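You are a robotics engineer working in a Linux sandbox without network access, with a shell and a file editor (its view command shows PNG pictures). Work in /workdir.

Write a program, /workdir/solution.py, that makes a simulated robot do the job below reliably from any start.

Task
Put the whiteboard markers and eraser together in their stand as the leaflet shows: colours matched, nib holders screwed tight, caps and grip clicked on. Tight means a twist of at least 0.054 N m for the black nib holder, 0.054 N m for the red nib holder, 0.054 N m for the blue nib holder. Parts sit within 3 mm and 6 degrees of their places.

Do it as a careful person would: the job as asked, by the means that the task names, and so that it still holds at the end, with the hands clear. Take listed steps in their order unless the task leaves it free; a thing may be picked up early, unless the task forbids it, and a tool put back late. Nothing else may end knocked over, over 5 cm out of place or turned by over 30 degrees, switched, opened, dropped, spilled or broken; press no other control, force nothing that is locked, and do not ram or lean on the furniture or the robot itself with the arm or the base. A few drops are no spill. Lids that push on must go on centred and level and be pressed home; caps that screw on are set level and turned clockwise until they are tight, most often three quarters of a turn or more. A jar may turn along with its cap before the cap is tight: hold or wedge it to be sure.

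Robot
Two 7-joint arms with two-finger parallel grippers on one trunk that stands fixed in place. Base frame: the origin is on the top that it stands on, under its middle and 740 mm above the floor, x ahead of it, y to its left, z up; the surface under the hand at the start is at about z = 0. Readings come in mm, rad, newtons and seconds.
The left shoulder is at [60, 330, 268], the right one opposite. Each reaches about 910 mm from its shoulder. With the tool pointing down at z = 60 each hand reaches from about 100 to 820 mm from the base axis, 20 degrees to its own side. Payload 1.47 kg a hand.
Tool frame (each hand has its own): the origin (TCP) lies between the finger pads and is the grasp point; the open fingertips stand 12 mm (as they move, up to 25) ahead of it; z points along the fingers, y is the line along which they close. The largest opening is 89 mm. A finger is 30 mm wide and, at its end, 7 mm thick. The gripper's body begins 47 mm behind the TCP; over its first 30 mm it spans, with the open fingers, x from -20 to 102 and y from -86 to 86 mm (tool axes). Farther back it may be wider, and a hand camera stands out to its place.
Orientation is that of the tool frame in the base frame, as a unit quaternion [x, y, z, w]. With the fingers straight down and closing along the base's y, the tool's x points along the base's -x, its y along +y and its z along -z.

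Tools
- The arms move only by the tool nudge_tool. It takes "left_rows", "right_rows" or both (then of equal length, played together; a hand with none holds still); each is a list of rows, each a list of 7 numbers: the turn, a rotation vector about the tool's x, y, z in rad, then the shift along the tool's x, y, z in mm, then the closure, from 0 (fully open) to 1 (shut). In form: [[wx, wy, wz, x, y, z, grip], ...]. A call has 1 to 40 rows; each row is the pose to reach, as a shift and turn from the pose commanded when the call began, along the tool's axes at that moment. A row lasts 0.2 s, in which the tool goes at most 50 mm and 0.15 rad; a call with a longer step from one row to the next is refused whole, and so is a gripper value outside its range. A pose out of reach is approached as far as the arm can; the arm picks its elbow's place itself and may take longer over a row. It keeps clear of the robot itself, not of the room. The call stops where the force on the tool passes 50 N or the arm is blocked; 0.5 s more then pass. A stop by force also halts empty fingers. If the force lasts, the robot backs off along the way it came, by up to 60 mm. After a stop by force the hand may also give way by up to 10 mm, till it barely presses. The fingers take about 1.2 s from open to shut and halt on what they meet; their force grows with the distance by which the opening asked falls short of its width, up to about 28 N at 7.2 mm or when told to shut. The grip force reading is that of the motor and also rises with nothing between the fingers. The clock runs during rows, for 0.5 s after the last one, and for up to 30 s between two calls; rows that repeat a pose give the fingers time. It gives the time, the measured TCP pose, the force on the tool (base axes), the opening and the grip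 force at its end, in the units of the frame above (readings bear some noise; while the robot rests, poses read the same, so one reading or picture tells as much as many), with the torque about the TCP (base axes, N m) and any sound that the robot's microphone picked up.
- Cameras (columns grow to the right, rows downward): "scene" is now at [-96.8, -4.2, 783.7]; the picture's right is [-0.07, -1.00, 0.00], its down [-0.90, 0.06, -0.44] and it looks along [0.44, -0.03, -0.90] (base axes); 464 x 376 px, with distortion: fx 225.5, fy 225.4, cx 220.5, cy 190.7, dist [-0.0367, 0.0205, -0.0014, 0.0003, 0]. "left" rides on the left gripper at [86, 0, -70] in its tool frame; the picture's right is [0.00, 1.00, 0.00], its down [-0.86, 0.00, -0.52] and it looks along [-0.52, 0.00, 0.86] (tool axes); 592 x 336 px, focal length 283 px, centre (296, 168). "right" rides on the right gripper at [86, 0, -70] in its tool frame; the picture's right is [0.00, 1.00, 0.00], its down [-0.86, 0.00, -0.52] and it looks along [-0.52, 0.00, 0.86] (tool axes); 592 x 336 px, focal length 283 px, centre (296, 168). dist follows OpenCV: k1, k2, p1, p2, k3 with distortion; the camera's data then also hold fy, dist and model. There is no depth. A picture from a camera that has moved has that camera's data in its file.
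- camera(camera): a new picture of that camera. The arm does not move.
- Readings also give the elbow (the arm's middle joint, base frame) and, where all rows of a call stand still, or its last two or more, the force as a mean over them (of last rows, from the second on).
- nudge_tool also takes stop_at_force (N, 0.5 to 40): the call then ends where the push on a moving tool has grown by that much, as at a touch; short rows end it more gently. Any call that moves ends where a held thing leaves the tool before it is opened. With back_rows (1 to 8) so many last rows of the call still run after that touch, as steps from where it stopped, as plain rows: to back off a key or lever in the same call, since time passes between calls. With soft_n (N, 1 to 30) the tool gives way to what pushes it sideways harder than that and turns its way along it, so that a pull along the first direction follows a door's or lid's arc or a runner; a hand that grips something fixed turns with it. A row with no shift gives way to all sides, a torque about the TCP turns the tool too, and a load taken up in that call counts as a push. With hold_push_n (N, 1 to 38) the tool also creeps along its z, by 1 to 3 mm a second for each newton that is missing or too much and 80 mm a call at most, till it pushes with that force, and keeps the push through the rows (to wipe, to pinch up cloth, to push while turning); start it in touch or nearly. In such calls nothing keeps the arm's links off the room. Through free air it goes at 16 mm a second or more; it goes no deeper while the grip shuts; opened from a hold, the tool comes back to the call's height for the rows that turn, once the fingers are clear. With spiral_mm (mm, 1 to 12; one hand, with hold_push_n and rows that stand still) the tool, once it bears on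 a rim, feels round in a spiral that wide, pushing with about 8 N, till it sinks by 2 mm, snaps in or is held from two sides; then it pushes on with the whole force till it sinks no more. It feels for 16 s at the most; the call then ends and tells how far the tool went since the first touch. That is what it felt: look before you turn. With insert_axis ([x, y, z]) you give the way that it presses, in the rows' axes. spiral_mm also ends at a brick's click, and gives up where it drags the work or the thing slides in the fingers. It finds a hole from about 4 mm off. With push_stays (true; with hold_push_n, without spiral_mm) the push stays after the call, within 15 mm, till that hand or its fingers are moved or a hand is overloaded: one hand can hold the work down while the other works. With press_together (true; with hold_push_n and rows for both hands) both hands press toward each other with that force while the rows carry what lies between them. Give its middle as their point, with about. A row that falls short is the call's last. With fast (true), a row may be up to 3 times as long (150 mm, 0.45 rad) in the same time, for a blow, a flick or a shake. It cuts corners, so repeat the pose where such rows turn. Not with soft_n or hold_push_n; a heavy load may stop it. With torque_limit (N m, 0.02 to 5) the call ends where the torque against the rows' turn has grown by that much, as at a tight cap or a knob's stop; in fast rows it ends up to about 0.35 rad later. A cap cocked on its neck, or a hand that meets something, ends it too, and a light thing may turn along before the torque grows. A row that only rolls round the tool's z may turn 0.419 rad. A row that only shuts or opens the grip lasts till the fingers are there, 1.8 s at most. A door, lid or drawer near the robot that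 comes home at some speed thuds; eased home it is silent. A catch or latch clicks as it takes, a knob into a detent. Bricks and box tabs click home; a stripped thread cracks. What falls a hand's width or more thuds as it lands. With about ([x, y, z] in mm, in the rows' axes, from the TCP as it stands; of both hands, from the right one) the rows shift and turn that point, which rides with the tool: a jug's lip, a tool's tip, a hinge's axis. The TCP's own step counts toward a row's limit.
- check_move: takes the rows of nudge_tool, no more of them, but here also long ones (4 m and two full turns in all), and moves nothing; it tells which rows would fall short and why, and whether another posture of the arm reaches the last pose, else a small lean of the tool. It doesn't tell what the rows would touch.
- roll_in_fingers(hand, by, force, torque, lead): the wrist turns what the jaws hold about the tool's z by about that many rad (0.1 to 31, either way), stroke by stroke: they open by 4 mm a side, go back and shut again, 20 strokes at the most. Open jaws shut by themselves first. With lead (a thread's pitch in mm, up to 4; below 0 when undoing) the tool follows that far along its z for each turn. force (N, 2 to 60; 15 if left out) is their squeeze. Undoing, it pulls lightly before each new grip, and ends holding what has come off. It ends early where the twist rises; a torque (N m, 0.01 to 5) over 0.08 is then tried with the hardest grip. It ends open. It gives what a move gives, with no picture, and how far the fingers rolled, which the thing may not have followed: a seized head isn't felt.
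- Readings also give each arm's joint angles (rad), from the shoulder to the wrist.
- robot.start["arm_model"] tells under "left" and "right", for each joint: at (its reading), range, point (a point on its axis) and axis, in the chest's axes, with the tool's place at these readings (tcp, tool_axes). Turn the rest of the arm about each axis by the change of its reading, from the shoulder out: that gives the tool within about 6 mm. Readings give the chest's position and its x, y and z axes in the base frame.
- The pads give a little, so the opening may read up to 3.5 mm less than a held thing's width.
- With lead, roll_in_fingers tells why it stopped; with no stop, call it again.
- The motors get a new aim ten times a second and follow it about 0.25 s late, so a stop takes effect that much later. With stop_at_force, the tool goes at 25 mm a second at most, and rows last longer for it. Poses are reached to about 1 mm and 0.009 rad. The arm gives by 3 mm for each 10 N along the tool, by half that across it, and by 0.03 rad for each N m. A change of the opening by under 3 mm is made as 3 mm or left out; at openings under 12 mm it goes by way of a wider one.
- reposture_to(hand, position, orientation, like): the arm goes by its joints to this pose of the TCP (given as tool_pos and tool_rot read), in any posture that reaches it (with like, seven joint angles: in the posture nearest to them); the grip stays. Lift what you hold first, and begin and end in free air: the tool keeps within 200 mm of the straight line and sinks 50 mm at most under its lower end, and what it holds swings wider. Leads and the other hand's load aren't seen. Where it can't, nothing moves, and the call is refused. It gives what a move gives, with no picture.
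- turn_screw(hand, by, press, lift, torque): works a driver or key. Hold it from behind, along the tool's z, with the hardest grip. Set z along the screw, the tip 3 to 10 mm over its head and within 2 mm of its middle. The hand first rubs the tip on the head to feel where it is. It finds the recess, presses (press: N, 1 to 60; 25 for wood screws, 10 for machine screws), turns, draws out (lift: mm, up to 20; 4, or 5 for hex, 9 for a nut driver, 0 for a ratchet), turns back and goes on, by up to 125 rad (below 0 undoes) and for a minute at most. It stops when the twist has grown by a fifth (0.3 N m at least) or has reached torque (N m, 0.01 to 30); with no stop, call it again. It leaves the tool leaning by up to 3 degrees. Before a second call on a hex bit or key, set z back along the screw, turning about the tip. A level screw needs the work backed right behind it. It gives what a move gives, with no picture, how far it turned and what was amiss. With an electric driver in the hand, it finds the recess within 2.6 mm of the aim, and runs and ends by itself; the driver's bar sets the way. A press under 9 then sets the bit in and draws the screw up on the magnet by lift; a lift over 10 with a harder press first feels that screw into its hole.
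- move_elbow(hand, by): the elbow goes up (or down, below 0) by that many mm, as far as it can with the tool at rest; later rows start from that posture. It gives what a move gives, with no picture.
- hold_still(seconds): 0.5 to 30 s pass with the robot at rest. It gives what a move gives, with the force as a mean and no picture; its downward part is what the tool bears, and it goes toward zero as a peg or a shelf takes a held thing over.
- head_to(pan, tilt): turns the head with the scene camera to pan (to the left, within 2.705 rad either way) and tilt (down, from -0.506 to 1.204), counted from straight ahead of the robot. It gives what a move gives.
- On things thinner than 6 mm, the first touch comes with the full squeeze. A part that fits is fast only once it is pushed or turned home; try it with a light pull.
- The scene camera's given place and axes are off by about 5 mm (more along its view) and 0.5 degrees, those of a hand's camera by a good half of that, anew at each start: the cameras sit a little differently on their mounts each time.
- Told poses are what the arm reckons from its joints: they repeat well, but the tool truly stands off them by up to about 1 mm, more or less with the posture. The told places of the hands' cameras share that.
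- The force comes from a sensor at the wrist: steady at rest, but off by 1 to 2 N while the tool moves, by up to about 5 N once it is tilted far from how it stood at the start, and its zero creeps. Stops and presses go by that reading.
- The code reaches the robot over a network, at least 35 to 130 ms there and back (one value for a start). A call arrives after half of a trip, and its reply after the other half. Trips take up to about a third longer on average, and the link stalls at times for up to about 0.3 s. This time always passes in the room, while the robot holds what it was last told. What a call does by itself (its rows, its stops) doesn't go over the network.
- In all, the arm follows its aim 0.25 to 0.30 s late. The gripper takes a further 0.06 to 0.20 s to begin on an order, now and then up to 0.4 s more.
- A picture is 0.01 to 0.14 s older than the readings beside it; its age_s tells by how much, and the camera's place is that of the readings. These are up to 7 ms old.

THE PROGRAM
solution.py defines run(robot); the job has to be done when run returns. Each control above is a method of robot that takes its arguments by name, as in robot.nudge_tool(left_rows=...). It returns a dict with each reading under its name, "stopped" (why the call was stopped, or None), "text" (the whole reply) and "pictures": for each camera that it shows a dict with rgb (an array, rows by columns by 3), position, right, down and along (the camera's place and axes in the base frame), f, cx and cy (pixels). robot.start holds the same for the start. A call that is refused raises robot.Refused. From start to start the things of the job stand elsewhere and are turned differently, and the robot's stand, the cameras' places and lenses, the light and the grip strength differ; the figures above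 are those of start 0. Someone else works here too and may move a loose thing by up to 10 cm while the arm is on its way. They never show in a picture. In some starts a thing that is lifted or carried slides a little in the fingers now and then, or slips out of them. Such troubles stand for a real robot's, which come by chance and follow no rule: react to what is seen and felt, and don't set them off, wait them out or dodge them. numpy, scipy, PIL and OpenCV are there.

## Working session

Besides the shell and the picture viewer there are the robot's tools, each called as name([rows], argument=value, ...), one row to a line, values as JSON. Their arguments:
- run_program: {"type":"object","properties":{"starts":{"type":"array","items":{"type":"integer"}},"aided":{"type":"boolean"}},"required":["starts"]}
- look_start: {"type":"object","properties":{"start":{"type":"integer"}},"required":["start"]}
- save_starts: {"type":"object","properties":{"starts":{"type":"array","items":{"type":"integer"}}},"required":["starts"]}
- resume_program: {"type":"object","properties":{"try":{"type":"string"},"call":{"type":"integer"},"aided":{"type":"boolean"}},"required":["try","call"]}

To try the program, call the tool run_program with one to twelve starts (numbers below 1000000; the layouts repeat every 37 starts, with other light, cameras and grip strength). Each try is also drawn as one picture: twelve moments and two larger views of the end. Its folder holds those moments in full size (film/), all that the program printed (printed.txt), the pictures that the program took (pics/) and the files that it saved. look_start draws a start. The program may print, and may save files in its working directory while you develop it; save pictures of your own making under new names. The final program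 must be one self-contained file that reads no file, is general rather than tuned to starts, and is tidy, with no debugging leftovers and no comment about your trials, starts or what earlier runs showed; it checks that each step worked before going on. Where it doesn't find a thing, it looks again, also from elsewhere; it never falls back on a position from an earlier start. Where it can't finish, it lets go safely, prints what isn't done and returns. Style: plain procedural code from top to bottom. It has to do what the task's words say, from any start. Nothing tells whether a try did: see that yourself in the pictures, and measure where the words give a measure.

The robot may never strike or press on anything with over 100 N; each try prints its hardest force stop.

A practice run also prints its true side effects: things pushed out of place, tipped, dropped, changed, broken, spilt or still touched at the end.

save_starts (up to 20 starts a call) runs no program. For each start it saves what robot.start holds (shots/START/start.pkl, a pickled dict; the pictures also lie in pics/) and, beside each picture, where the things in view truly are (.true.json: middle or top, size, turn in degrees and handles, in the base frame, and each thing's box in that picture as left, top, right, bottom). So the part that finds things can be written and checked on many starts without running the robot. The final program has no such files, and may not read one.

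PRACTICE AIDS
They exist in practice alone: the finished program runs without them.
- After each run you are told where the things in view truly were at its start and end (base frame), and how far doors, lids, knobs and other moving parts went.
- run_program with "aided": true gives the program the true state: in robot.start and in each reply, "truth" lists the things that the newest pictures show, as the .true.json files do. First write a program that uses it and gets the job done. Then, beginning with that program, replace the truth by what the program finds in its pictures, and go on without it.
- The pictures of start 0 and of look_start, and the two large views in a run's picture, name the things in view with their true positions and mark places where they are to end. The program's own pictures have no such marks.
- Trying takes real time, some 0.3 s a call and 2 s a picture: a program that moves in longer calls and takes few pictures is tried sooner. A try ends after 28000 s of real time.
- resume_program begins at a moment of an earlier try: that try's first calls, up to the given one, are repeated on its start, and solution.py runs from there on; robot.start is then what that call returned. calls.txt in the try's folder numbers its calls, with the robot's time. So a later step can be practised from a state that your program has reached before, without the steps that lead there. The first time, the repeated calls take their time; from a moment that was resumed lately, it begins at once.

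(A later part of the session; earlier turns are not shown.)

```bash
cd /workdir; cat src/45_recognition.py
```

```text
# ------------------------------------------------------------------------------------ recognition

def lose_track(name, keep_in_rack=False):
    trust.pop(name, None)
    if name in things:
        last_seen[name] = things.pop(name)[:3, 3]
    if name in seated:
        seated.remove(name)
    if name in racked and not keep_in_rack:
        racked.remove(name)


def range_of(view, points):
    return np.linalg.norm(points - view["pose"][:3, 3], axis=-1)


def beside(view, names):
    """The pixels that show neither these things, nor the robot, nor what it holds."""
    pieces = [piece for name in names if name in things for piece in body_of(name)]
    pieces += [piece for hand, (name, grasp) in held.items() for piece in body_of(name, tool_of(hand) @ grasp)]
    return view["seen"] * (1 - covered(view, pieces, 3))


def well_seen(view, cells):
    """Whether a small part on each of these spots of the table would have been found."""
    seen = beside(view, ["stand", "rack", "leaflet"] + seated + racked)
    around = [sample(seen, project(view, cells + offset)[None])[0] > 0.9 for offset in box((-12, 12), (-12, 12), [0])]
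    return np.all(around, 0) & (range_of(view, cells) < FAR)


def is_bare(view, point):
    """Whether a picture shows nothing but wood round a spot of the table."""
    around = covered(view, [rings([(0, 55)], *point[:2])]) * beside(view, [])
    note("   bare", "%.3f" % ((around * (view["maps"]["wood"] < 0.2)).sum() / (around.sum() + 1)), around.sum())  # dbg
    return (around * (view["maps"]["wood"] < 0.2)).sum() <= 0.06 * around.sum()


def place_holder(name, pose):
    """Note where the stand or the rack is, and with it all that stands in it."""
    things[name] = pose
    for part in seated if name == "stand" else []:
        things[part] = seat_of(part) if part in done else waiting_pose_of(part)
    for part in racked if name == "rack" else []:
        things[part] = slot_of(part)


def template_of(name):
    """Points by which the stand or the rack is told from all else: colour, x, y, z, weight."""
    top = BLOCK[name][2]
    if name == "stand":
        template = [(hue, x + dx, LABEL_ROW, top, 2) for hue, (x, _) in SOCKETS.items() for dx in (-8, 0, 8)]
        template += [("light", x, y, top, 0.7) for x in (-143, -91, -33, 25, 143) for y in (-30, 0, 30)]
        return template + [("wood", x, y, top, 0.4) for x in (-120, -40, 40, 120) for y in (-75, 75)]
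    template = []
    for part, (x, y) in slots.items():
        if part not in racked:
            template += [("dark", x, y, top, 1)] + [("wood", x + dx, y, top, 0.25) for dx in (-20, 20)]
        elif kind_of(part) == "barrel":
            template += [("any", x, y, z, 0.6) for z in (55, 75, 90)]
            template += [("wood", x + dx, y, 90, 0.5) for dx in (-26, 26)]
        else:
            template += [("light", x, y, 90, 2)] + [("wood", x + dx, y, 90, 0.5) for dx in (-20, 20)]
    return template


def match_holder(view, name, pose):
    """Fit the stand or the rack to a picture: its pose, how well its edges and colours agree, the share in sight."""
    seen = beside(view, seated + (racked if name == "stand" else []))
    shapes = [shape_of(name)]
    if name == "stand":  # its sides may be lit as brightly as its top
        shapes.append([("plain", body_of(name, np.eye(4)))] + shapes[0][1:])
    fits = [fit(view, shape, pose, pose, (10, 10, 0, 0, 0, 0.1), seen, (12, 8, 5, 3, 2, 2)) for shape in shapes]
    pose, support, sight = max(fits, key=lambda found: found[1])
    template = template_of(name)
    pixels = project(view, carry(pose, [point[1:4] for point in template]))[None]
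    weights = sample(seen, pixels)[0] * [point[4] for point in template]
    evidence = [sample(view["maps"][point[0]], pixels)[0, i] for i, point in enumerate(template)]
    return pose, support, (weights @ evidence + 1) / (weights.sum() + 1), sight


def steepness(view, point):
    return (view["pose"][2, 3] - point[2]) / range_of(view, point)


def follow_holder(view, name):
    """Bring the place of the stand or the rack up to date, or give it up where the picture tells against it."""
    believed, top = things[name], carry(things[name], (0, 0, BLOCK[name][2]))
    pose, support, agreement, sight = match_holder(view, name, believed)
    change = (inverse(believed) @ pose)[:2, 3]  # dbg
    if sight > 0.05: note("   follow", name, change, "%.1f" % np.degrees(turn_between(believed, pose)[2]), "sup %.2f agr %.2f sight %.2f r %.0f steep %.2f" % (support, agreement, sight, range_of(view, top), steepness(view, top)))  # dbg
    away, steep = range_of(view, top), steepness(view, top)
    if sight < (0.1 if away < 260 and steep > 0.8 and support > 0.85 else 0.2) or away > FAR or steep < 0.3:
        return
    denied = support < 0.3 or agreement < (0.7 if sight > 0.5 and away < NEAR else 0.6)
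    if support > (0.45 if agreement > 0.8 else 0.55) and agreement > (0.7 if sight > 0.3 else 0.8):
        if (away < NEAR and steep > 0.55) or distance(pose, believed) > 6:
            place_holder(name, pose)
    elif is_needed(name) and sight > 0.3 and denied:
        note("lost", name)  # dbg
        lose_track(name)
        for part in racked if name == "rack" else []:
            lose_track(part, keep_in_rack=True)
            tints.pop(slots[part], None)


def leaflet_foot():
    return carry(things["leaflet"], box([0], np.linspace(-1, 1, 5) * LEAFLET_WIDTH / 2, [0]))


def follow_leaflet(view):
    """Bring the leaflet's place up to date where a picture shows a good part of its edge from near by."""
    believed = things["leaflet"]
    if range_of(view, leaflet_foot()).min() < NEAR:
        seen = beside(view, [name for name in things if name != "leaflet"])
        leeway = (6, 6, 0, 0, 0, 0.02)
        pose, support, sight = fit(view, shape_of("leaflet"), believed, believed, leeway, seen, (12, 8, 5, 3, 2))
        if support > 0.6 and sight > 0.08:
            things["leaflet"] = pose


def find_holders(views):
    """Search the pictures for the stand and the rack, as far as they are missing."""
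    for name in missing_holders():
        masked = [dict(view, seen=beside(view, ["leaflet", "stand"])) for view in views]
        score, rough = search(masked, template_of(name), 4, np.radians(np.arange(0, 360, 3)))
        matches = [match_holder(view, name, rough) for view in masked if score > 0.35]
        matches = [match for match in matches if match[1] > 0.55 and match[2] > 0.75 and match[3] > 0.45]
        note("search", name, "%.2f" % score, rough[:2, 3], [np.round(match[1:], 2) for match in matches])  # dbg
        if matches:
            place_holder(name, max(matches, key=lambda match: match[1] * match[3])[0])
        elif score > 0.5:
            glimpsed[name] = rough[:3, 3] + 40 * UP


def is_needed(holder):
    return holder == "stand" or bool(racked)


def missing_holders():
    return [name for name in ("stand", "rack") if name not in things and is_needed(name)]


def sort_rack(view):
    """Tell which part stands in which slot: of a row, the red one looks reddest and the blue one bluest."""
    for part in racked:
        shaft = rings([(z, thickness_of(part) / 2 - 1) for z in ((68, 84) if kind_of(part) == "barrel" else (45, 80))])
        top = [carry(things[part], rings(WHITE_END))] if kind_of(part) == "cartridge" else []
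        mine = covered(view, [carry(things[part], shaft)]) * (1 - covered(view, top, 2))
        mine *= beside(view, [other for other in racked if other != part])
        tints[slots[part]] = tints.get(slots[part], 1.0) + (view["rgb"] * mine[..., None]).sum((0, 1))
    for kind in RACK_ROWS:
        parts = [part for part in racked if kind_of(part) == kind]
        places = [slots[part] for part in parts]
        likeness = [[np.log(tints[place]) @ TINT[colour_of(part)] for place in places] for part in parts]
        if parts:
            slots.update((parts[i], places[j]) for i, j in zip(*linear_sum_assignment(likeness, maximize=True)))
    place_holder("rack", things["rack"])


def top_of(name):
    return body_of(name)[0][1::2]


def table_sight(view):
    """The pixels that show the table; near its edge, the wood tells just how far it goes."""
    pixels = np.stack(np.meshgrid(*map(np.arange, view["seen"].shape[::-1])), -1)
    spots, spanned = on_level(view, pixels, 10), np.zeros(view["seen"].shape, np.uint8)
    wood = pixels[(view["maps"]["wood"] > 0.7) & over_table(spots, -10)]
    if len(wood):
        cv2.fillConvexPoly(spanned, cv2.convexHull(wood.astype(np.int32)), 1)
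    return spanned | over_table(spots, 25)


def free_sight(view):
    """The pixels in which a loose part may show: the table, the holders' bare tops, and colour on their sides."""
    seen = beside(view, ["stand", "rack"]) * table_sight(view)
    for name in ("stand", "rack"):
        if name in things:
            marks = [carry(things[name], piece) for _, pieces in shape_of(name)[name == "stand":] for piece in pieces]
            marks += [carry(things[name], rings([(BLOCK[name][2], SOCKET_RADIUS)], *spot))
                      for spot in SOCKETS.values() if name == "stand"]
            faces = np.maximum(covered(view, [top_of(name)]), covered(view, body_of(name), 3) * view["vivid"])
            seen = np.maximum(seen, faces * (1 - covered(view, marks, 3)))
    if "leaflet" in things:
        margin = LEAFLET_MARGIN * (range_of(view, leaflet_foot()).min() < NEAR)
        printed = np.maximum(body_of("leaflet", np.eye(4))[0], (margin, -np.inf, 0))
        seen *= 1 - covered(view, [carry(things["leaflet"], printed)], 3)
    on_pad = view["vivid"] * beside(view, [name for name in seated + racked if name != "pad"])
    return seen * np.maximum(beside(view, seated + racked), on_pad)


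def patch_of(view, name, pose):
    return covered(view, [carry(pose, piece) for piece in shape_of(name)[0][1]])


def overlap(patch, blob, seen):
    """How well a patch and a blob agree; the blob's half-sure pixels may lie inside the patch or outside."""
    outside = ((1 - patch) * ramp(blob, 0.5, 1)).sum()
    return (patch * np.minimum(2 * blob, 1)).sum() / ((patch * seen).sum() + outside + 1)


def level_at(point):
    """The height of what a loose part would rest on at a spot."""
    for name in ["pad"] * ("pad" in seated) + ["stand", "rack"]:
        if name in things and (abs(carry(inverse(things[name]), point)[:2]) < np.array(BLOCK[name][:2]) / 2 - 2).all():
            return ENTRANCE["grip"] if name == "pad" else BLOCK[name][2]
    return 0.0


def centre_of(mask):
    moments = cv2.moments(mask)
    return np.array([moments["m10"], moments["m01"]]) / max(moments["m00"], 1e-6)


def pale(view):
    return view["maps"]["plain"] * (1 - view["maps"]["dark"])


def paleness(view, patch):
    return (patch * pale(view)).sum() / (patch.sum() + 1)


def has_band(view, pose):
    """Whether a picture shows the white label of a barrel at the pose."""
    return paleness(view, covered(view, [carry(pose, rings([(z, 8) for z in BAND]))])) > 0.35


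def explain(view, seen, blob, name):
    """The resting pose in which a part looks most like a blob, and how like: (score, pose)."""
    pixel = centre_of(blob)
    level = level_at(on_level(view, pixel, BLOCK["stand"][2] + 6))
    point = on_level(view, pixel, level + 10)
    if not 0.3 < blob.sum() / (patch_of(view, name, shift(z=level) @ lying(name, point, 0)).sum() + 1) < 3:
        return 0, None
    guesses = []
    headings = ALL_ROUND[:12] if kind_of(name) in ("cap", "pad", "grip") else ALL_ROUND
    poses = [lying(name, point, heading) for heading in headings] + [standing(point)]
    if name in BLOCK and name in let_go_at:
        poses += [pose for heading in headings for pose in ways_to_rest(name, point, heading)[2:4]]
    for pose in poses:
        aim = on_level(view, pixel, level + middle_of(name, pose)[2])
        pose = shift(*(aim - middle_of(name, pose))) @ pose
        for _ in range(2):
            pose = shift(*(aim - on_level(view, centre_of(patch_of(view, name, pose) * seen), aim[2]))) @ pose
        guesses.append((overlap(patch_of(view, name, pose), blob, seen), pose))
    found = [(0, None)]
    guesses = [guess for guess in guesses if guess[0] > 0.5 and (kind_of(name) != "barrel" or has_band(view, guess[1]))]
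    for _, pose in sorted(guesses, key=lambda guess: -guess[0])[:4]:
        pose, support, sight = fit_on_table(view, shape_of(name), pose, middle_of(name, pose), seen, (4, 3, 2, 2))
        found.append((overlap(patch_of(view, name, pose), blob, seen) * (0.5 + 0.5 * support) * (sight > 0.7), pose))
    return max(found, key=lambda guess: guess[0])


def sightings(view, seen, names):
    """Those loose parts, all of one colour, that a picture shows: name -> (pose, how well it is seen)."""
    if not names:
        return {}
    kernel, colour = np.ones((3, 3), np.uint8), view["maps"][colour_of(names[0])] * seen
    colour = cv2.morphologyEx(cv2.morphologyEx(colour, cv2.MORPH_OPEN, kernel), cv2.MORPH_CLOSE, kernel) * seen
    _, labels, boxes, centres = cv2.connectedComponentsWithStats((colour > 0.35).astype(np.uint8))
    blobs = []
    for label in np.flatnonzero(boxes[1:, 4] > 40) + 1:
        point, blob = on_level(view, centres[label], 10), np.pad(labels == label, 3).astype(np.uint8)
        rim = cv2.dilate(blob, kernel, iterations=2) - blob
        whole = np.pad(seen, 3)[rim > 0].mean()
        worth = ramp(whole, 0.5, 0.9) * min(NEAR / range_of(view, point), 1) * ramp(steepness(view, point), 0.1, 0.45)
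        better_known = any(np.linalg.norm(middle_of(name) - point) < 30 and trust.get(name, 0) > worth
                           for name in names if name in things)
        if whole > 0.55 and range_of(view, point) < FAR + 40 and not better_known:
            blobs.append((colour * cv2.dilate(blob, kernel)[3:-3, 3:-3], worth))
    if not blobs:
        return {}
    options = [[explain(view, seen, blob, name) for blob, _ in blobs] for name in names]
    least = 0.7 if kind_of(names[0]) in BLOCK else 0.58
    merits = np.array([[max(score - least, 0) for score, _ in row] for row in options])
    SCORES[0] = {names[i]: (merits[i, j] + least, merits[:, j] + least, blobs[j][1]) for i, j in zip(*linear_sum_assignment(merits, maximize=True))}  # dbg
    return {names[i]: (options[i][j][1], blobs[j][1] * ramp(options[i][j][0], 0.45, 0.82))
            for i, j in zip(*linear_sum_assignment(merits, maximize=True)) if merits[i, j] > 0}


def end_for_end(name, pose):
    """The pose of a part that is turned over on its place, its lower end where the upper one was."""
    return pose @ shift(z=length_of(name)) @ tip_over(np.pi) @ spin(np.pi)


def is_gone(view, seen, name, found):
    """Whether a picture shows the place of a loose part bare, or another part there."""
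    patch, middle = patch_of(view, name, things[name]), middle_of(name)
    for other, (pose, worth) in found.items():
        clash = 35 if kind_of(other) == "barrel" else 14 * (worth >= trust.get(name, 0))
        if other != name and np.linalg.norm(middle_of(other, pose) - middle) < clash:
            return True
    around = covered(view, body_of(name), 6)
    in_sight = (around * seen).sum() > 0.92 * around.sum() and around[1:-1, 1:-1].sum() == around.sum() > 100
    coloured = (view["maps"][colour_of(name)] * around).sum()
    return in_sight and range_of(view, middle) < FAR and coloured < 0.25 * patch.sum()


def taken_by(view, found):
    return covered(view, [piece for name, (pose, _) in found.items() for piece in body_of(name, pose)], 2)


def note_on_end(view, name):
    """A long part may stand on end right below where it left the fingers; tells whether a picture shows it there."""
    pose = shift(z=level_at(let_go_at[name])) @ standing(let_go_at[name])
    seen = beside(view, in_front_of(view, middle_of(name, pose)))
    pose, support, sight = fit_on_table(view, shape_of(name), pose, middle_of(name, pose), seen, (12, 8, 5, 3, 2, 2))
    ON_END[0] = support, sight, 0, is_shown(view, name, pose), pose  # dbg
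    if support < 0.24 or sight < 0.6 or not is_shown(view, name, pose):
        return False
    things[name], trust[name], let_go_at[name] = pose, 1, middle_of(name, pose)
    note("   on end", name, OFF(name))  # dbg
    return True


def note_on_stand(view):
    """The pad may have dropped on the stand, from whose grey only its boss tells it."""
    plane = things["stand"] @ shift(*TRAY, BLOCK["stand"][2] + length_of("pad") + 1)
    if range_of(view, plane[:3, 3]) < NEAR and steepness(view, plane[:3, 3]) > 0.5:
        poses = [plane @ spin(heading) for heading in np.arange(0, np.pi, 0.05)]
        marks = np.array([joint_marks(view, "pad", pose, 65) for pose in poses])
        turn, x, y = np.unravel_index(marks.argmax(), marks.shape)
        if marks.max() > 0.15:
            things["pad"], trust["pad"] = poses[turn] @ shift(x - 65, y - 65, -length_of("pad") - 1), 1
            note("   on stand", "%.2f" % marks.max(), OFF("pad"))  # dbg


def note_parts(view, focus):
    """Bring the places of the loose parts up to date."""
    free, busy = free_sight(view), seated + racked + in_hands()
    on_end = [name for name in slots if name in let_go_at and name not in busy and note_on_end(view, name)]
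    free, busy = free * beside(view, on_end), busy + on_end
    if "pad" in let_go_at and "pad" not in busy and ("pad" not in things or level_of("pad") > 30):
        note_on_stand(view)
    tops = covered(view, [top_of(name) for name in ("stand", "rack") if name in things])
    for colour in ("plain", "green") + COLOURS[::-1]:
        names = [name for name in PARTS if colour_of(name) == colour and name not in busy]
        seen = free * beside(view, ["stand", "leaflet"]) if colour == "plain" else free
        barrel = [name for name in names if kind_of(name) == "barrel"]
        found = sightings(view, seen, barrel)
        others = [name for name in names if name not in barrel]
        found.update(sightings(view, seen * (1 - taken_by(view, found)), others))
        for name in names:
            open_to = seen * (1 - tops) if name in things and middle_of(name)[2] < 30 else seen
            if name in things and is_gone(view, open_to, name, found):
                note("gone", name, things[name][:3, 3])  # dbg
                lose_track(name)
            if name in found and found[name][1] >= trust.get(name, 0):
                pose, trust[name] = found[name]
                note_part(view, name, pose)
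            elif name == focus and name in things:
                pose, support, sight = fit_on_table(view, shape_of(name), things[name], middle_of(name), open_to)
                note("   tracked", name, support, sight)  # dbg
                fits = support > (0.38 if name in slots else 0.55) and sight > 0.4
                if fits and (name in others or has_band(view, pose)):
                    note_part(view, name, pose)
                elif sight > 0.6:
                    lose_track(name)
        free = free * (1 - taken_by(view, found))


def hollowness(view, name, facing):
    """Above 0 if a cap or a block seems to show the camera its lower end, below 0 if its upper one."""
    if name in BLOCK:
        mark = joint_marks(view, name, facing @ shift(z=-BOSS * (name == "pad")), 3).max()
        return -2 * mark if name == "pad" else 2 * mark
    bore, inner, outer = (covered(view, [carry(facing, rings([(0, radius)]))]) > 0 for radius in (5, 7.5, 9.5))
    if abs(facing[2, 2]) > 0.9 or (outer > inner).sum() <= 20 or not bore.any() or view["seen"][outer].mean() < 0.9:
        return 0
    within, rim = (np.median(view["rgb"].sum(2)[patch]) + 1e-3 for patch in (bore, outer > inner))
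    return np.log(BORE_SHADE[colour_of(name)] * rim / within)


def note_part(view, name, pose):
    """Take a sighting for true; which way round a cap or a block lies is told by the clearest look at it."""
    reversible = kind_of(name) in ("cap", "pad", "grip")
    if name not in things or np.linalg.norm(middle_of(name, pose) - middle_of(name)) > 20:
        oriented.pop(name, None)
    elif reversible:
        turns = (0, np.pi) if name in BLOCK else (0,)
        alike = [turned @ spin(turn) for turned in (pose, end_for_end(name, pose)) for turn in turns]
        pose = max(alike, key=lambda turned: (turned * things[name])[:3, :3].sum(0) @ (name in BLOCK, 0, 1))
    things[name] = pose
    away = range_of(view, middle_of(name))
    end_on = (middle_of(name) - view["pose"][:3, 3]) @ pose[:3, 2] / away
    if reversible and abs(end_on) > 0.5 and away < NEAR:
        facing = pose if end_on > 0 else end_for_end(name, pose)
        sign = hollowness(view, name, facing)
        note("   hollow", name, "%.2f %.2f" % (sign, end_on))  # dbg
        if abs(sign) > max(oriented.get(name, 0), 0.15):
            things[name], oriented[name] = facing if sign > 0 else end_for_end(name, facing), abs(sign)
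    note("   noted", name, OFF(name), "r %.0f" % away, "oriented" * (name in oriented), things[name][2, :3] if name in BLOCK else "")  # dbg


def slide_of(view, hand):
    """How far along its length a held block lies from where it is thought to be."""
    name, grasp = held[hand]
    grey = [piece for other in ("stand", "leaflet") if other in things and name == "pad" for piece in body_of(other)]
    seen = view["seen"] * (1 - covered(view, grey, 4))
    patches = {slide: patch_of(view, name, tool_of(hand) @ grasp @ shift(slide)) for slide in range(-72, 73, 3)}
    blob = view["maps"][colour_of(name)] * seen * np.max(list(patches.values()), 0)
    SHADE[0] = {slide: round(float(overlap(patches[slide], blob, seen)), 2) for slide in patches}  # dbg
    return max(patches, key=lambda slide: overlap(patches[slide], blob, seen) - abs(slide) / 150)


def in_front_of(view, point):
    """The parts in the stand and in the rack that may hide what stands at a point."""
    return [name for name in seated + racked
            if name in things and range_of(view, middle_of(name)) < range_of(view, point)
            and np.linalg.norm((middle_of(name) - point)[:2]) > 12]


def is_shown(view, name, pose):
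    """Whether a picture shows the upper end of a part that stands at the pose; None if it can't tell."""
    kind, middle = kind_of(name), middle_of(name, pose)
    if kind == "pad":
        mark = joint_marks(view, name, pose @ shift(z=length_of(name) + BOSS), 2).max()
        note("   shown", name, "%.2f" % mark)  # dbg
        return None if abs(mark) < 0.075 or range_of(view, middle) > NEAR else bool(mark > 0)
    low = length_of(name) - 18
    ends = [np.maximum(piece, (-99, -99, low)) * (0.8, 0.8, 1)
            for piece in body_of(name, np.eye(4)) if piece[:, 2].max() > low]
    patch = covered(view, [carry(pose, piece) for piece in ([rings(IN_MOUTH)] if kind == "cartridge" else ends)])
    alike = [other for other in seated + racked if other != name and colour_of(other) == colour_of(name)]
    seen = patch * beside(view, in_front_of(view, middle) + ([] if kind == "cartridge" else alike))
    if kind == "cap":  # its flat top may glare
        seen *= 1 - covered(view, [carry(pose, rings([(length_of(name), 10.5)]))], 1) * pale(view)
    cut_off = patch[1:-1, 1:-1].sum() < patch.sum()
    if cut_off or seen.sum() < max(0.4 * patch.sum(), 25) or range_of(view, middle) > NEAR:
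        return None
    share = paleness(view, seen) if kind == "cartridge" else (seen * view["maps"][colour_of(name)]).sum() / seen.sum()
    note("   shown", name, "%.2f" % share)  # dbg
    least = 0.8 if kind == "grip" else 0.5
    return None if abs(share - least) < 0.3 * (1 - least) else bool(share > least)


def note_returns(view):
    """A part that went missing over its slot or its seat may have dropped in there."""
    for name in [name for name in PARTS if name in last_seen and name not in [*things, *racked, *in_hands()]]:
        homes = [(racked, slot_of(name))] if name in slots and "rack" in things else []
        if RESTS_ON[name] in done + ["stand"] and name not in BLOCK:
            homes.append((seated, waiting_pose_of(name)))
        for company, pose in homes:
            over_it = np.linalg.norm((last_seen[name] - pose[:3, 3])[:2]) < 40
            if over_it and name not in things and is_shown(view, name, pose):
                note("returned", name, pose[:3, 3])  # dbg
                company.append(name)
                things[name] = pose


def take_stock(views, focus=None):
    """Bring what is known of the things up to date with the last of these pictures."""
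    for name in [name for name in ("stand", "rack") if name in things]:
        follow_holder(views[-1], name)
    find_holders(views)
    if "leaflet" in things:
        follow_leaflet(views[-1])
    if racked and "rack" in things:
        sort_rack(views[-1])
    if not missing_holders():
        note_returns(views[-1])
        note_parts(views[-1], focus)
```

```bash
cd /workdir; cat src/40_vision.py
```

```text
# ----------------------------------------------------------------------------------------- vision
# A shape is a list of (colour, pieces); a piece is a set of points whose convex hull is solid.

def ramp(values, zero, one):
    return np.clip((values - zero) / (one - zero), 0, 1)


def balance_on_wood(camera, smooth):
    """Colour gains by the table's wood, which is the warmest tint that fills a good share of a picture."""
    pixels, levels = smooth[::2, ::2].reshape(-1, 3), np.arange(-0.1, 1.4, 0.04)
    red, green, blue = pixels.T
    warmth = np.where((green > 35) & (red < 2.1 * green), np.log(red / blue), -9)
    shares = (abs(warmth - levels[:, None]) < 0.12).mean(1)
    wooden = abs(warmth - 0.05 - levels[np.argmax(shares * np.exp(4 * levels) * (shares > 0.06))]) < 0.24
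    gains = WOOD / np.median(pixels[wooden] if wooden.any() else pixels, 0)
    change = gains / balance.setdefault(camera, gains)
    if wooden.mean() > 0.08 and change[0] < 1.35 * change[2]:
        balance[camera] = gains
    return balance[camera].astype(np.float32)


def colour_maps(camera, rgb):
    """The balanced picture, and how much each pixel is of each colour."""
    smooth = cv2.GaussianBlur(rgb.astype(np.float32), (0, 0), 0.7) + 1
    gains = balance_on_wood(camera, smooth)
    level = smooth.mean(2) * gains[1]
    red, green, blue = np.log(smooth * gains + 0.06).transpose(2, 0, 1)
    warmth = red - blue
    maps = {"red": ramp(red - green, 0.45, 0.65), "blue": ramp(warmth, -0.1, -0.3) * ramp(blue - green, 0, 0.1),
            "green": ramp(np.minimum(green - red, green - blue), 0.08, 0.22)}
    dull = (1 - maps["red"]) * (1 - maps["blue"]) * (1 - maps["green"])
    plain = dull * ramp(warmth, 0.43, 0.29)
    wood = dull * ramp(warmth, 0.33, 0.47) * ramp(level, 0.3, 0.45)
    shaded = dull * (ramp(level, 0.55, 0.42) + ramp(level, 0.3, 0.2)) / 2
    maps.update(plain=plain, black=np.maximum(plain * ramp(level, 1.0, 0.75), shaded),
                light=plain * ramp(level, 0.95, 1.25), dark=ramp(level, 0.7, 0.45), wood=wood, any=1 - wood)
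    return cv2.GaussianBlur(rgb * gains, (0, 0), 0.5), maps


def project(view, points):
    local = carry(view["to_camera"], points)
    return local[..., :2] / np.maximum(local[..., 2:], 1) * view["focal"] + view["centre"]


def on_level(view, pixels, height):
    """Where the rays through pixels meet a level."""
    rays = (np.asarray(pixels, float) - view["centre"]) / view["focal"]
    rays = np.concatenate([rays, np.ones(rays.shape[:-1] + (1,))], -1) @ view["pose"][:3, :3].T
    eye = view["pose"][:3, 3]
    return eye + rays * ((height - eye[2]) / np.minimum(rays[..., 2], -0.02))[..., None]


def sample(image, pixels):
    pixels = np.clip(pixels, -50, 5000).astype(np.float32)
    return cv2.remap(image, pixels[..., 0], pixels[..., 1], cv2.INTER_LINEAR)


def covered(view, pieces, grow=0):
    """The pixels that convex pieces cover."""
    mask = np.zeros(view["rgb"].shape[:2], np.uint8)
    for piece in pieces:
        piece = piece[carry(view["to_camera"], piece)[:, 2] > 8]
        if len(piece) > 2:
            corners = np.clip(project(view, piece), -4000, 4000) * 8
            cv2.fillConvexPoly(mask, cv2.convexHull(corners.round().astype(np.int32)), 1, shift=3)
    if grow:
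        mask = cv2.dilate(mask, cv2.getStructuringElement(cv2.MORPH_ELLIPSE, (2 * grow + 1,) * 2))
    return mask.astype(np.float32)


def box(x, y, z):
    return np.array(list(itertools.product(x, y, z)), float)


def rings(profile, x=0.0, y=0.0):
    angles = np.linspace(0, 2 * np.pi, 24, endpoint=False)
    return np.array([(x + r * np.cos(a), y + r * np.sin(a), z) for z, r in profile for a in angles])


BALL = rings([(-1, 0), (-0.7, 0.74), (0, 1.03), (0.7, 0.74), (1, 0)])[::2]


def finger_pads(width):
    tips, half = fingertips(width) - 0.5, width / 2 + 0.7
    rim = [(end * x, tips - back) for end in (1, -1) for x, back in ((15.4, 42), (15.4, 3.2), (14.5, 1), (12.3, 0))]
    return [np.array([(x, side * y, z) for x, z in rim for y in (half, half + 6.2)]) for side in (1, -1)]


def feet_pieces():
    pieces = [carry(frame(row[:3], row[3:12].reshape(3, 3)),
                    (box(*zip(-row[12:15], row[12:15]))[:, None] + BALL * row[15]).reshape(-1, 3))
              for row in np.vstack([MAST[2:4], FEET[1::2]])]
    flanges = [rings([(0, 65), (11, 65)], x, y) for x, y, _ in SHOULDER.values()]
    return pieces + [rings([(0, 49), (47, 49)], -2)] + flanges


def robot_pieces(camera):
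    pieces = [spot + BALL * 28 for spot in np.linspace(*POLE, 25)]
    for hand in HANDS:
        width = width_of(hand)
        balls = hand_balls(width)
        if hand == camera:
            balls = balls[balls[:, 4] > 0][len(PALM_BALLS):]
            pieces += [carry(tool_of(hand), pad) for pad in finger_pads(width)]
            shank = np.vstack([box((-16, 16), (width / 2, width / 2 + thick), [fingertips(width) - back])
                               for thick, back in ((7, 9), (13, 70))])
            pieces += [carry(tool_of(hand), shank * (1, side, 1)) for side in (1, -1)]
        centres, radii, _ = arm_balls(hand, joints_of(hand)[None], balls)
        pieces += [centre + BALL * (radius + (2 if hand == camera else 6)) for centre, radius in zip(centres[0], radii)]
    return pieces


def prepare(camera, picture):
    rgb, focal = picture["rgb"], np.array([picture["f"], picture.get("fy", picture["f"])])
    centre = np.array([picture["cx"], picture["cy"]]) - 0.5
    within = np.ones(rgb.shape[:2], np.float32)
    if "dist" in picture:
        lens = np.array([[focal[0], 0, centre[0]], [0, focal[1], centre[1]], [0, 0, 1]])
        rgb, within = (cv2.undistort(image, lens, np.array(picture["dist"], float)) for image in (rgb, within))
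    axes = Rotation.from_matrix(np.column_stack([picture[key] for key in ("right", "down", "along")])).as_matrix()
    pose = frame(picture["position"], axes) @ mounting.get(camera, np.eye(4))
    view = {"camera": camera, "pose": pose, "to_camera": inverse(pose), "focal": focal, "centre": centre}
    view["rgb"], view["maps"] = colour_maps(camera, rgb)
    vivid = sum(view["maps"][colour] for colour in ("red", "blue", "green")) > 0.6
    view["vivid"] = cv2.dilate(vivid.astype(np.float32), np.ones((9, 9), np.uint8))
    hidden = np.maximum(covered(view, robot_pieces(camera), 2), covered(view, feet_pieces(), 2) * (1 - view["vivid"]))
    view["seen"] = (within > 0.99) * (1 - hidden)
    return view


def take_picture(robot, camera):
    reply = robot.camera(camera=camera)
    picture = reply["pictures"][camera]
    TRUTH[0] = reply.get("truth")  # dbg
    keep_picture(camera, picture)  # dbg
    if opening.get(camera) == FULLY_OPEN and calibration[camera] < WELL_CALIBRATED:
        calibrate(prepare(camera, picture))
    return prepare(camera, picture)


def shape_of(name):
    """How a thing looks, its largest patch of colour first."""
    kind, colour = kind_of(name), colour_of(name)
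    if kind == "leaflet":
        return [("plain", [np.array([(x, y, z) for x, z in ((0, 2), LEAFLET_TOP) for y in (-210, 210)], float)])]
    if kind == "stand":
        (length, width, top), (a, b) = BLOCK[kind], np.array(LABEL_SIZE) / 2
        labels = [(hue, [box((x - a, x + a), (LABEL_ROW - b, LABEL_ROW + b), [top])])
                  for hue, (x, _) in SOCKETS.items()]
        return [("light", [box((-length / 2, length / 2), (-width / 2, width / 2), [top])])] + labels
    if kind == "rack":
        return [(hue, [piece + (x, y, RACK_FLOOR) for piece in pieces]) for part, (x, y) in slots.items()
                for hue, pieces in [racked_shape_of(part)]]
    if kind == "barrel":
        return [(colour, [rings([(0, 10.5), (BAND[0], 10.5)])]), ("any", body_of(name, np.eye(4)))]
    if kind == "cartridge":
        return [(colour, [rings([(0, 6), (WHITE_END[0][0], 6)])]), ("light", [rings(WHITE_END)])]
    if kind == "grip":
        (x, y, _), top = np.array(BLOCK[kind]) / 2, length_of(name)
        return [(colour, [np.vstack([box((cut - x, x - cut), (cut - y, y - cut), heights)
                                     for cut, heights in ((0.3, (2, top - 2)), (2, (0.5, top)))])])]
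    return [(colour, body_of(name, np.eye(4)))]


def racked_shape_of(name):
    """What shows well of a part in the rack, or of its empty slot."""
    if name not in racked:
        return "dark", [rings([(BLOCK["rack"][2] - RACK_FLOOR, thickness_of(name) / 2 + 0.6)])]
    if kind_of(name) == "cartridge":
        return shape_of(name)[1]
    return "any", [np.maximum(piece, (-99, -99, BAND[0])) for piece in body_of(name, np.eye(4))]


def body_of(name, pose=None):
    """Convex pieces, in the base frame, of all that a thing hides."""
    kind, pose = kind_of(name), things[name] if pose is None else pose
    if kind in BLOCK:
        length, width, height = BLOCK[kind]
        pieces = [box((-length / 2, length / 2), (-width / 2, width / 2), (0, height))]
    elif kind == "leaflet":
        pieces = [np.vstack([shape_of(name)[0][1][0], box([LEAFLET_FOOT], (-210, 210), [0])])]
    else:
        pieces = [rings(piece) for piece in PROFILE[kind]]
    return [carry(pose, piece) for piece in pieces]


def outline(view, pieces, pose, spacing=2.0):
    """Points along the silhouette of a union of pieces, and their outward directions in the picture."""
    hulls = []
    for piece in pieces:
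        pixels = np.clip(project(view, carry(pose, piece)), -3000, 3000)
        order = cv2.convexHull(pixels.astype(np.float32), returnPoints=False)[:, 0]
        edges = np.roll(pixels[order], -1, 0) - pixels[order]
        lengths = np.linalg.norm(edges, axis=1) + 1e-9
        hulls.append((piece[order], pixels[order], lengths, edges[:, ::-1] * (1, -1) / lengths[:, None]))
    points, normals = [], []
    for i, (corners, _, lengths, outward) in enumerate(hulls):
        ends = np.cumsum(lengths)
        count = int(np.clip(ends[-1] / spacing, 12, 240))
        along = (np.arange(count) + 0.5) * ends[-1] / count
        edge = np.searchsorted(ends, along)
        share = (1 - (ends[edge] - along) / lengths[edge])[:, None]
        spots = corners[edge] * (1 - share) + np.roll(corners, -1, 0)[edge] * share
        pixels, keep = project(view, carry(pose, spots)) + outward[edge], np.ones(count, bool)
        for _, rim, _, faces in hulls[:i] + hulls[i + 1:]:
            keep &= (pixels @ faces.T - (rim * faces).sum(1)).max(1) > 0
        points.append(spots[keep])
        normals.append(outward[edge][keep])
    return np.vstack(points), np.vstack(normals)


def edges_of(view, seen, shape, pose, span):
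    """For outline points that are in sight: where they are, their normals, and how far off their edge lies."""
    steps = np.arange(-span - 3, span + 3.1, 0.5)
    middle, found = np.arange(6, len(steps) - 6), [np.zeros((1, 7))]
    for colour, pieces in shape:
        points, normals = outline(view, pieces, pose)
        if not len(points):
            continue
        points = carry(pose, points)
        lines = project(view, points)[:, None] + normals[:, None] * steps[:, None]
        sight, member, rgb = sample(seen, lines), sample(view["maps"][colour], lines), sample(view["rgb"], lines)
        change = np.linalg.norm(rgb[:, 2:] - rgb[:, :-2], axis=2)
        leaving = sum(member[:, middle - k] - member[:, middle + k] for k in (3, 4, 5)) / 3
        merit = ramp(leaving, 0.25, 0.7) * change[:, middle - 1] * (sight[:, middle - 3] * sight[:, middle + 3] > 0.9)
        best = np.argmax(merit / (1 + (steps[middle] / (span + 1)) ** 2), 1)
        around = middle[best][:, None] + np.arange(-2, 3)
        weights = np.take_along_axis(change, around - 1, 1) ** 3 + 1e-12
        offsets = np.where(merit.max(1) > 0.015, (steps[around] * weights).sum(1) / weights.sum(1), np.nan)
        in_sight = (sight[:, len(steps) // 2] > 0.9) & (carry(view["to_camera"], points)[:, 2] > 20)
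        found.append(np.c_[points, normals, offsets, in_sight])
    found = np.vstack(found)
    return found[found[:, 6] > 0, :6], found[:, 6].mean()


def fit(view, shape, pose, pivot, leeway, seen=None, spans=(8, 5, 3, 2, 2)):
    """Move a pose about a pivot, by about the leeway (3 shifts, 3 turns), till the shape lies on the picture.

    Gives the pose, the share of the outline in sight that found its edge, and the share that is in sight.
    """
    seen, leeway = view["seen"] if seen is None else seen, np.array(leeway, float) + 1e-6
    change, moved, support, sight = np.zeros(6), pose, 0.0, 0.0
    for span in spans:
        edges, sight = edges_of(view, seen, shape, moved, span)
        hits = edges[np.isfinite(edges[:, 5])]
        if len(hits) < 6:
            return moved, 0.0, sight
        points, normals, offsets = hits[:, :3], hits[:, 3:5], hits[:, 5]
        motions = list(pivot[:3, :3].T) + [np.cross(axis, points - pivot[:3, 3]) for axis in pivot[:3, :3].T]
        pixels = project(view, points)
        slopes = np.column_stack([((project(view, points + 1e-3 * motion) - pixels) * normals).sum(1) * 1e3
                                  for motion in motions])
        step = np.zeros(6)
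        for scale in (0.8, 0.4, 0.25):
            weights = 0.3 / (1 + ((offsets - slopes @ step) / max(scale * span, 0.6)) ** 2) ** 2
            step = np.linalg.solve((slopes.T * weights) @ slopes + np.diag(leeway ** -2),
                                   (slopes.T * weights) @ offsets - change / leeway ** 2)
        change += step
        moved = pivot @ frame(change[:3], Rotation.from_rotvec(change[3:]).as_matrix()) @ inverse(pivot) @ pose
        support = (abs(offsets - slopes @ step) < 1.3).sum() / len(edges)
    return moved, support, sight


def fit_on_table(view, shape, pose, middle, seen=None, spans=(8, 5, 3, 2, 2)):
    return fit(view, shape, pose, frame(middle), (10, 10, 0, 0, 0, 0.3), seen, spans)


def joint_marks(view, name, pose, reach):
    """For the spots near a pose's origin: above 0 where the outline of a block's joint is round them, 0 if unseen."""
    x, y = np.meshgrid(np.arange(-reach - 45, reach + 46), np.arange(-reach - 18, reach + 19), indexing="ij")
    pixels = project(view, carry(pose, np.stack([x, y, 0 * x], -1)))
    shade = cv2.GaussianBlur(np.log(sample(view["rgb"].sum(2), pixels) + 0.05), (0, 0), 0.8)
    edges = np.minimum(np.hypot(*np.gradient(shade)), 0.05)
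    off_rim = np.maximum(abs(x) - JOINT[0], abs(y) - JOINT[1])[reach:-reach, reach:-reach]
    rim = np.exp(-(off_rim / 2.2) ** 2).astype(np.float32)
    halves = [cv2.matchTemplate(edges[:, half], rim[:, half], cv2.TM_CCOEFF_NORMED)
              for half in (slice(-18), slice(18, None))]
    in_sight = cv2.blur(sample(view["seen"] * view["maps"][colour_of(name)], pixels), rim.shape[::-1])[45:-45, 18:-18]
    return (np.minimum(*halves) - 0.2) * (in_sight > 0.88)


def calibrate(view):
    """Correct a hand camera's place by where it sees its own open fingers."""
    hand = view["camera"]
    tool, shape = tool_of(hand), [("black", finger_pads(width_of(hand)))]
    tips = covered(view, [carry(tool, np.maximum(pad, (-99, -99, 1))) for pad in shape[0][1]], 14)
    tips *= 1 - covered(view, [carry(tool, box((14, 16), (side * 49, side * 60), (-30, -5))) for side in (1, -1)], 10)
    seeming, support, _ = fit(view, shape, tool, view["pose"], (3, 3, 3, 0.004, 0.004, 0.005), tips, (12, 8, 4, 2, 2))
    note("calibrate", hand, "%.2f" % support, (inverse(tool) @ seeming)[:3, 3])  # dbg
    if support > calibration[hand]:
        change = view["to_camera"] @ tool @ inverse(seeming) @ view["pose"]
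        mounting[hand], calibration[hand] = mounting.get(hand, np.eye(4)) @ change, support


def over_table(points, inset=0.0):
    pose, half = room["table"]
    return (abs(carry(inverse(pose), points)[..., :2]) < half - inset).all(-1)


def search(views, template, step, headings, inset=0.0):
    """The place and heading on the table where a template's points (colour, x, y, z, weight) match best."""
    pad = int(max(np.hypot(x, y) for _, x, y, _, _ in template) / step) + 2
    pose, half = room["table"]
    corners = carry(pose, box((-half[0], half[0]), (-half[1], half[1]), [0]))
    xs, ys = (np.arange(corners[:, i].min() - pad * step, corners[:, i].max() + pad * step, step) for i in (0, 1))
    grid = np.stack(np.meshgrid(xs, ys, [0.0], indexing="ij"), -1)[:, :, 0]
    evidence = {}
    for height in {z for _, _, _, z, _ in template}:
        pixels = [project(view, grid + height * UP) for view in views]
        sights = [sample(view["seen"], spots) / np.linalg.norm(grid - view["pose"][:3, 3], axis=2) ** 2 * 1e6
                  for view, spots in zip(views, pixels)]
        for colour in {hue for hue, _, _, z, _ in template if z == height}:
            total = sum((2 * sample(view["maps"][colour], spots) - 1) * sight
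                        for view, spots, sight in zip(views, pixels, sights))
            evidence[colour, height] = (total / (sum(sights) + 0.05)).astype(np.float32)
    inner = grid[pad:-pad, pad:-pad]
    allowed, best = over_table(inner, inset), (-np.inf, None)
    for heading in headings:
        score = np.zeros(inner.shape[:2], np.float32)
        for colour, x, y, z, weight in template:
            i, j = np.round(rotation_z(heading)[:2, :2] @ (x, y) / step).astype(int) + pad
            score += weight * evidence[colour, z][i:i + score.shape[0], j:j + score.shape[1]]
        score[~allowed] = -np.inf
        if score.max() > best[0]:
            best = score.max(), frame(inner.reshape(-1, 3)[score.argmax()]) @ spin(heading)
    return best[0] / sum(abs(point[4]) for point in template), best[1]


def find_table(views):
    xs = np.arange(-1300, 1301, 8.0)
    grid = np.stack(np.meshgrid(xs + 300, xs, [0.0], indexing="ij"), -1)[:, :, 0]
    wood, hidden = np.zeros(grid.shape[:2], bool), np.hypot(grid[..., 0], grid[..., 1]) < 1000
    for view in views:
        pixels = project(view, grid)
        sight = sample(view["seen"], pixels) > 0.5
        wood |= sight & (sample(view["maps"]["wood"] * (1 - view["maps"]["dark"]), pixels) > 0.7)
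        hidden &= ~sight
    wood = cv2.morphologyEx(wood.astype(np.uint8), cv2.MORPH_OPEN, np.ones((5, 5), np.uint8))
    if not wood.any():
        return
    _, labels = cv2.connectedComponents(cv2.dilate(wood | hidden, np.ones((5, 5), np.uint8)))
    top = (wood > 0) & (labels == np.bincount(labels[wood > 0]).argmax())
    centre, size, angle = cv2.minAreaRect(grid[top][:, :2].astype(np.float32))
    room["table"] = shift(*centre) @ spin(np.radians(angle)), np.array(size) / 2


def find_leaflet(views):
    """Find the leaflet; the wall is behind it, and furniture may stand at the table's ends."""
    slope, edge = LEAFLET_TOP[0] / LEAFLET_TOP[1], LEAFLET_WIDTH / 2
    across = np.linspace(20 - edge, edge - 20, 9)
    template = [("light", z * slope, y, z, 1) for z in (14, 90, 170, 250) for y in across]
    template += [("wood", -16, y, 0, 1.5) for y in across]
    template += [("wood", z * slope, y, z, 2.5) for z in (14, 50, 90) for y in (-edge - 16, edge + 16)]
    score, pose = search(views, template, 10, np.radians(np.arange(0, 360, 4)), 120)
    note("leaflet", "%.2f" % score)  # dbg
    if score < 0.3:
        return
    for view in views:
        better, support, sight = fit_on_table(view, shape_of("leaflet"), pose, pose[:3, 3], spans=(5, 3, 2))
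        if support * sight > 0.25 and distance(better, pose) < 30:
            pose = better
    things["leaflet"] = pose
    table, half = room["table"]
    sides = [(table @ spin(k * np.pi / 2), half[k % 2]) for k in range(4)]
    back = int(np.argmax([side[:3, 0] @ pose[:3, 0] for side, _ in sides]))
    room["walls"] = [solid(sides[back][0] @ shift(sides[back][1] + 1020), (1000, 3000, 3000))]
    room["walls"] += [solid(side @ shift(out + 1150), (1000, 3000, 300)) for side, out in sides[1 - back % 2::2]]
```

```bash
cd /workdir; cat dev/env.py; cat dev/t_v.py; cat dev/sum.sh; grep -n "def shape_of" -A40 src/10_geometry.py | head -70
```

```text
import glob,sys
sys.path.insert(0,'/workdir/dev')
_src=''.join(open(f).read() for f in ['/workdir/src/10_geometry.py','/workdir/src/05_debug.py']+sorted(glob.glob('/workdir/src/[2-9]*.py'))+['/workdir/dev/truthlib.py'])
exec(compile(_src.replace('open("log.txt", "w")','sys.stdout'),'all','exec'))
open('/tmp/all.py','w').write(_src)
from layouts import layout
def reset():
    for d in(now,opening,held,things,room,slots,mounting,balance,tints,last_seen,trust): d.clear()
    done.clear();racked.clear();calibration.update(left=.5,right=.5)
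def start(s):
    reset();st=pickle.load(open(f'/workdir/shots/{s}/start.pkl','rb'));now.update(st);return st
def show(view,items=(),scale=2,mask=True,crop=None,flip=None):
    im=np.clip(255*(view['rgb'][:,:,::-1]/2.4)**.75,0,255).astype(np.uint8)
    if mask: im[view['seen']<.5]//=2
    im=cv2.resize(im,None,fx=scale,fy=scale,interpolation=cv2.INTER_CUBIC)
    for shape,pose,col in items:
        for c,pieces in shape:
            p,n=outline(view,pieces,pose,1.5);p=carry(pose,p);p=p[carry(view['to_camera'],p)[:,2]>10]
            for u in ((project(view,p)+.5)*scale-.5).round().astype(int):
                if 0<=u[0]<im.shape[1] and 0<=u[1]<im.shape[0]: im[u[1],u[0]]=col
    if crop is not None:
        u=((project(view,np.array(crop[0],float))+.5)*scale).astype(int);r=crop[1]
        im=cv2.copyMakeBorder(im,2*r,2*r,2*r,2*r,0);u=np.clip(u+2*r,r,np.array(im.shape[1::-1])-r);im=im[u[1]-r:u[1]+r,u[0]-r:u[0]+r]
    return np.ascontiguousarray(im[::-1,::-1]) if view['camera']!='scene' else im
def sheet(ims,cols,out='/workdir/view/a.png',labels=None):
    h=max(i.shape[0] for i in ims);w=max(i.shape[1] for i in ims);S=np.zeros((h*((len(ims)+cols-1)//cols),w*cols,3),np.uint8)
    for k,i in enumerate(ims):
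        S[k//cols*h:k//cols*h+i.shape[0],k%cols*w:k%cols*w+i.shape[1]]=i
        if labels: cv2.putText(S,str(labels[k]),(k%cols*w+3,k//cols*h+13),0,.45,(0,255,255),1)
    cv2.imwrite(out,S)
def loadv(f,state=True):
    d=pickle.load(open(f,'rb'));now.update(d['now']);d['picture']['rgb']=cv2.imdecode(d['picture']['rgb'],1)
    if state:
        for k in('things','held','room','slots','mounting'): globals()[k].clear();globals()[k].update(d[k])
        done[:]=d['done'];racked[:]=d['racked']
    return prepare(d['camera'],d['picture']),d
def yaw(p): return heading_of(p[:3,0])
def rack_of(T):
    a,b=T['blue barrel'][:3,3],T['red barrel'][:3,3]; c=T['blue cartridge'][:3,3]; k=T['black barrel'][:3,3]
    p=(c+k)/2;p[2]=0; return frame(p)@spin(heading_of(b-a))
def default_slots():
    slots.update({c+' '+k:(x,RACK_ROWS[k]) for k,cs in(('barrel',('blue','black','red')),('cartridge',('red','blue','black'))) for c,x in zip(cs,RACK_COLUMNS)})
def files(run): return sorted(glob.glob(f'/workdir/runs/{run}/v*.pkl'))
def loadx(f):
    v,d=loadv(f); seated[:]=d.get('seated',d['done']); T=load_truth(d['truth'] or [])
    return v,d,T
def load_state(f):
    """state from truth, for pictures of oracle runs"""
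    v,d,T=loadx(f); s=int(f.split('start')[1].split('/')[0]); L=load_truth(layout(s).values()); default_slots()
    if 'stand' in T: things['stand']=T['stand']
    things.setdefault('stand',L['stand']); things['rack']=rack_of(L); H=[h[0] for h in held.values()]
    for n in T:
        if n not in seated+racked+H and n!='leaflet' and (kind_of(n) in PROFILE and T[n][2,3]>7 and is_upright(T[n]) or n in('pad','grip') and T[n][2,3]>20): seated.append(n); things[n]=T[n]
    for n in racked: things[n]=L[n]
    TRUTH[0]=d['truth']
    if '/01' in f or '/02' in f and int(f.split('runs/')[1][:3])<25:
        h=v['camera']
        if h in mounting: mounting[h]=mounting[h]@shift(z=-2.1); v=prepare(h,d['picture'])
    return v,d,T,L
# t_v.py run ids [scale] [cols] : picture with believed (yellow), truth (green) and refit (magenta) stand, plus believed parts
import sys
exec(open('/workdir/dev/env.py').read())
run=sys.argv[1]; ids=eval(sys.argv[2]); sc=float(sys.argv[3]) if len(sys.argv)>3 else 1; cols=int(sys.argv[4]) if len(sys.argv)>4 else 2
ims=[]
for i in ids:
    v,d,T=loadx(f'/workdir/runs/{run}/v{i:03d}.pkl')
    items=[]
    for n in things:
        if n not in('leaflet',) and not (n=='rack' and not racked): items.append((shape_of(n),things[n],(0,255,255)))
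    for h,(n,g) in held.items(): items.append((shape_of(n),tool_of(h)@g,(255,255,0)))
    if 'stand' in things:
        p,s,a,si=match_holder(v,'stand',things['stand']); items.append((shape_of('stand'),p,(255,0,255)))
        if 'stand' in T: print(i,'believed-true',(inverse(T['stand'])@things['stand'])[:2,3],'fit-true',(inverse(T['stand'])@p)[:2,3],'%.2f %.2f %.2f'%(s,a,si))
    ims.append(show(v,items,sc))
sheet(ims,cols,labels=ids)
#!/bin/bash
# sum.sh run : only the unusual lines of every start of a run
for d in /workdir/runs/$1_start*; do echo "--- $(basename $d) pics $(ls $d/v*.pkl | wc -l) taps $(grep -c ' tap ' $d/log.txt) finds $(grep -c ' find ' $d/log.txt)"
grep -E "calibrate [a-z]* 0\.[0-6]|LOST|SHORT|NOT IN|LAST|moved|touched|returned| lost |gone|refused|not arr|off the way|no way|laid|FINAL|screwed.*False|None \(|\* .*stopped" $d/log.txt | sed 's/np.float64//g; s/  */ /g; s/stopped in row [0-9]* //; s/; the commanded pose is now the measured one//; s/nudge_tool//' | cut -c1-${W:-100} | head -${N:-14}
grep -E " (felt|down|press) " $d/log.txt | sed -E 's/\[ */[/g; s/  */ /g; s/nib holder/nib/; s/(black|red|blue) //' | awk '{ if($2=="felt") printf "f%s%s ", $4, ($3=="True"?"":"!"); else if($2=="down") {gsub(/\]/,"",$7); printf "%s%.0f ", substr($3,1,3), $7} else {gsub(/\]/,"",$6); printf "P%.0f ", $6} } END {print ""}' | cut -c1-400
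done
```

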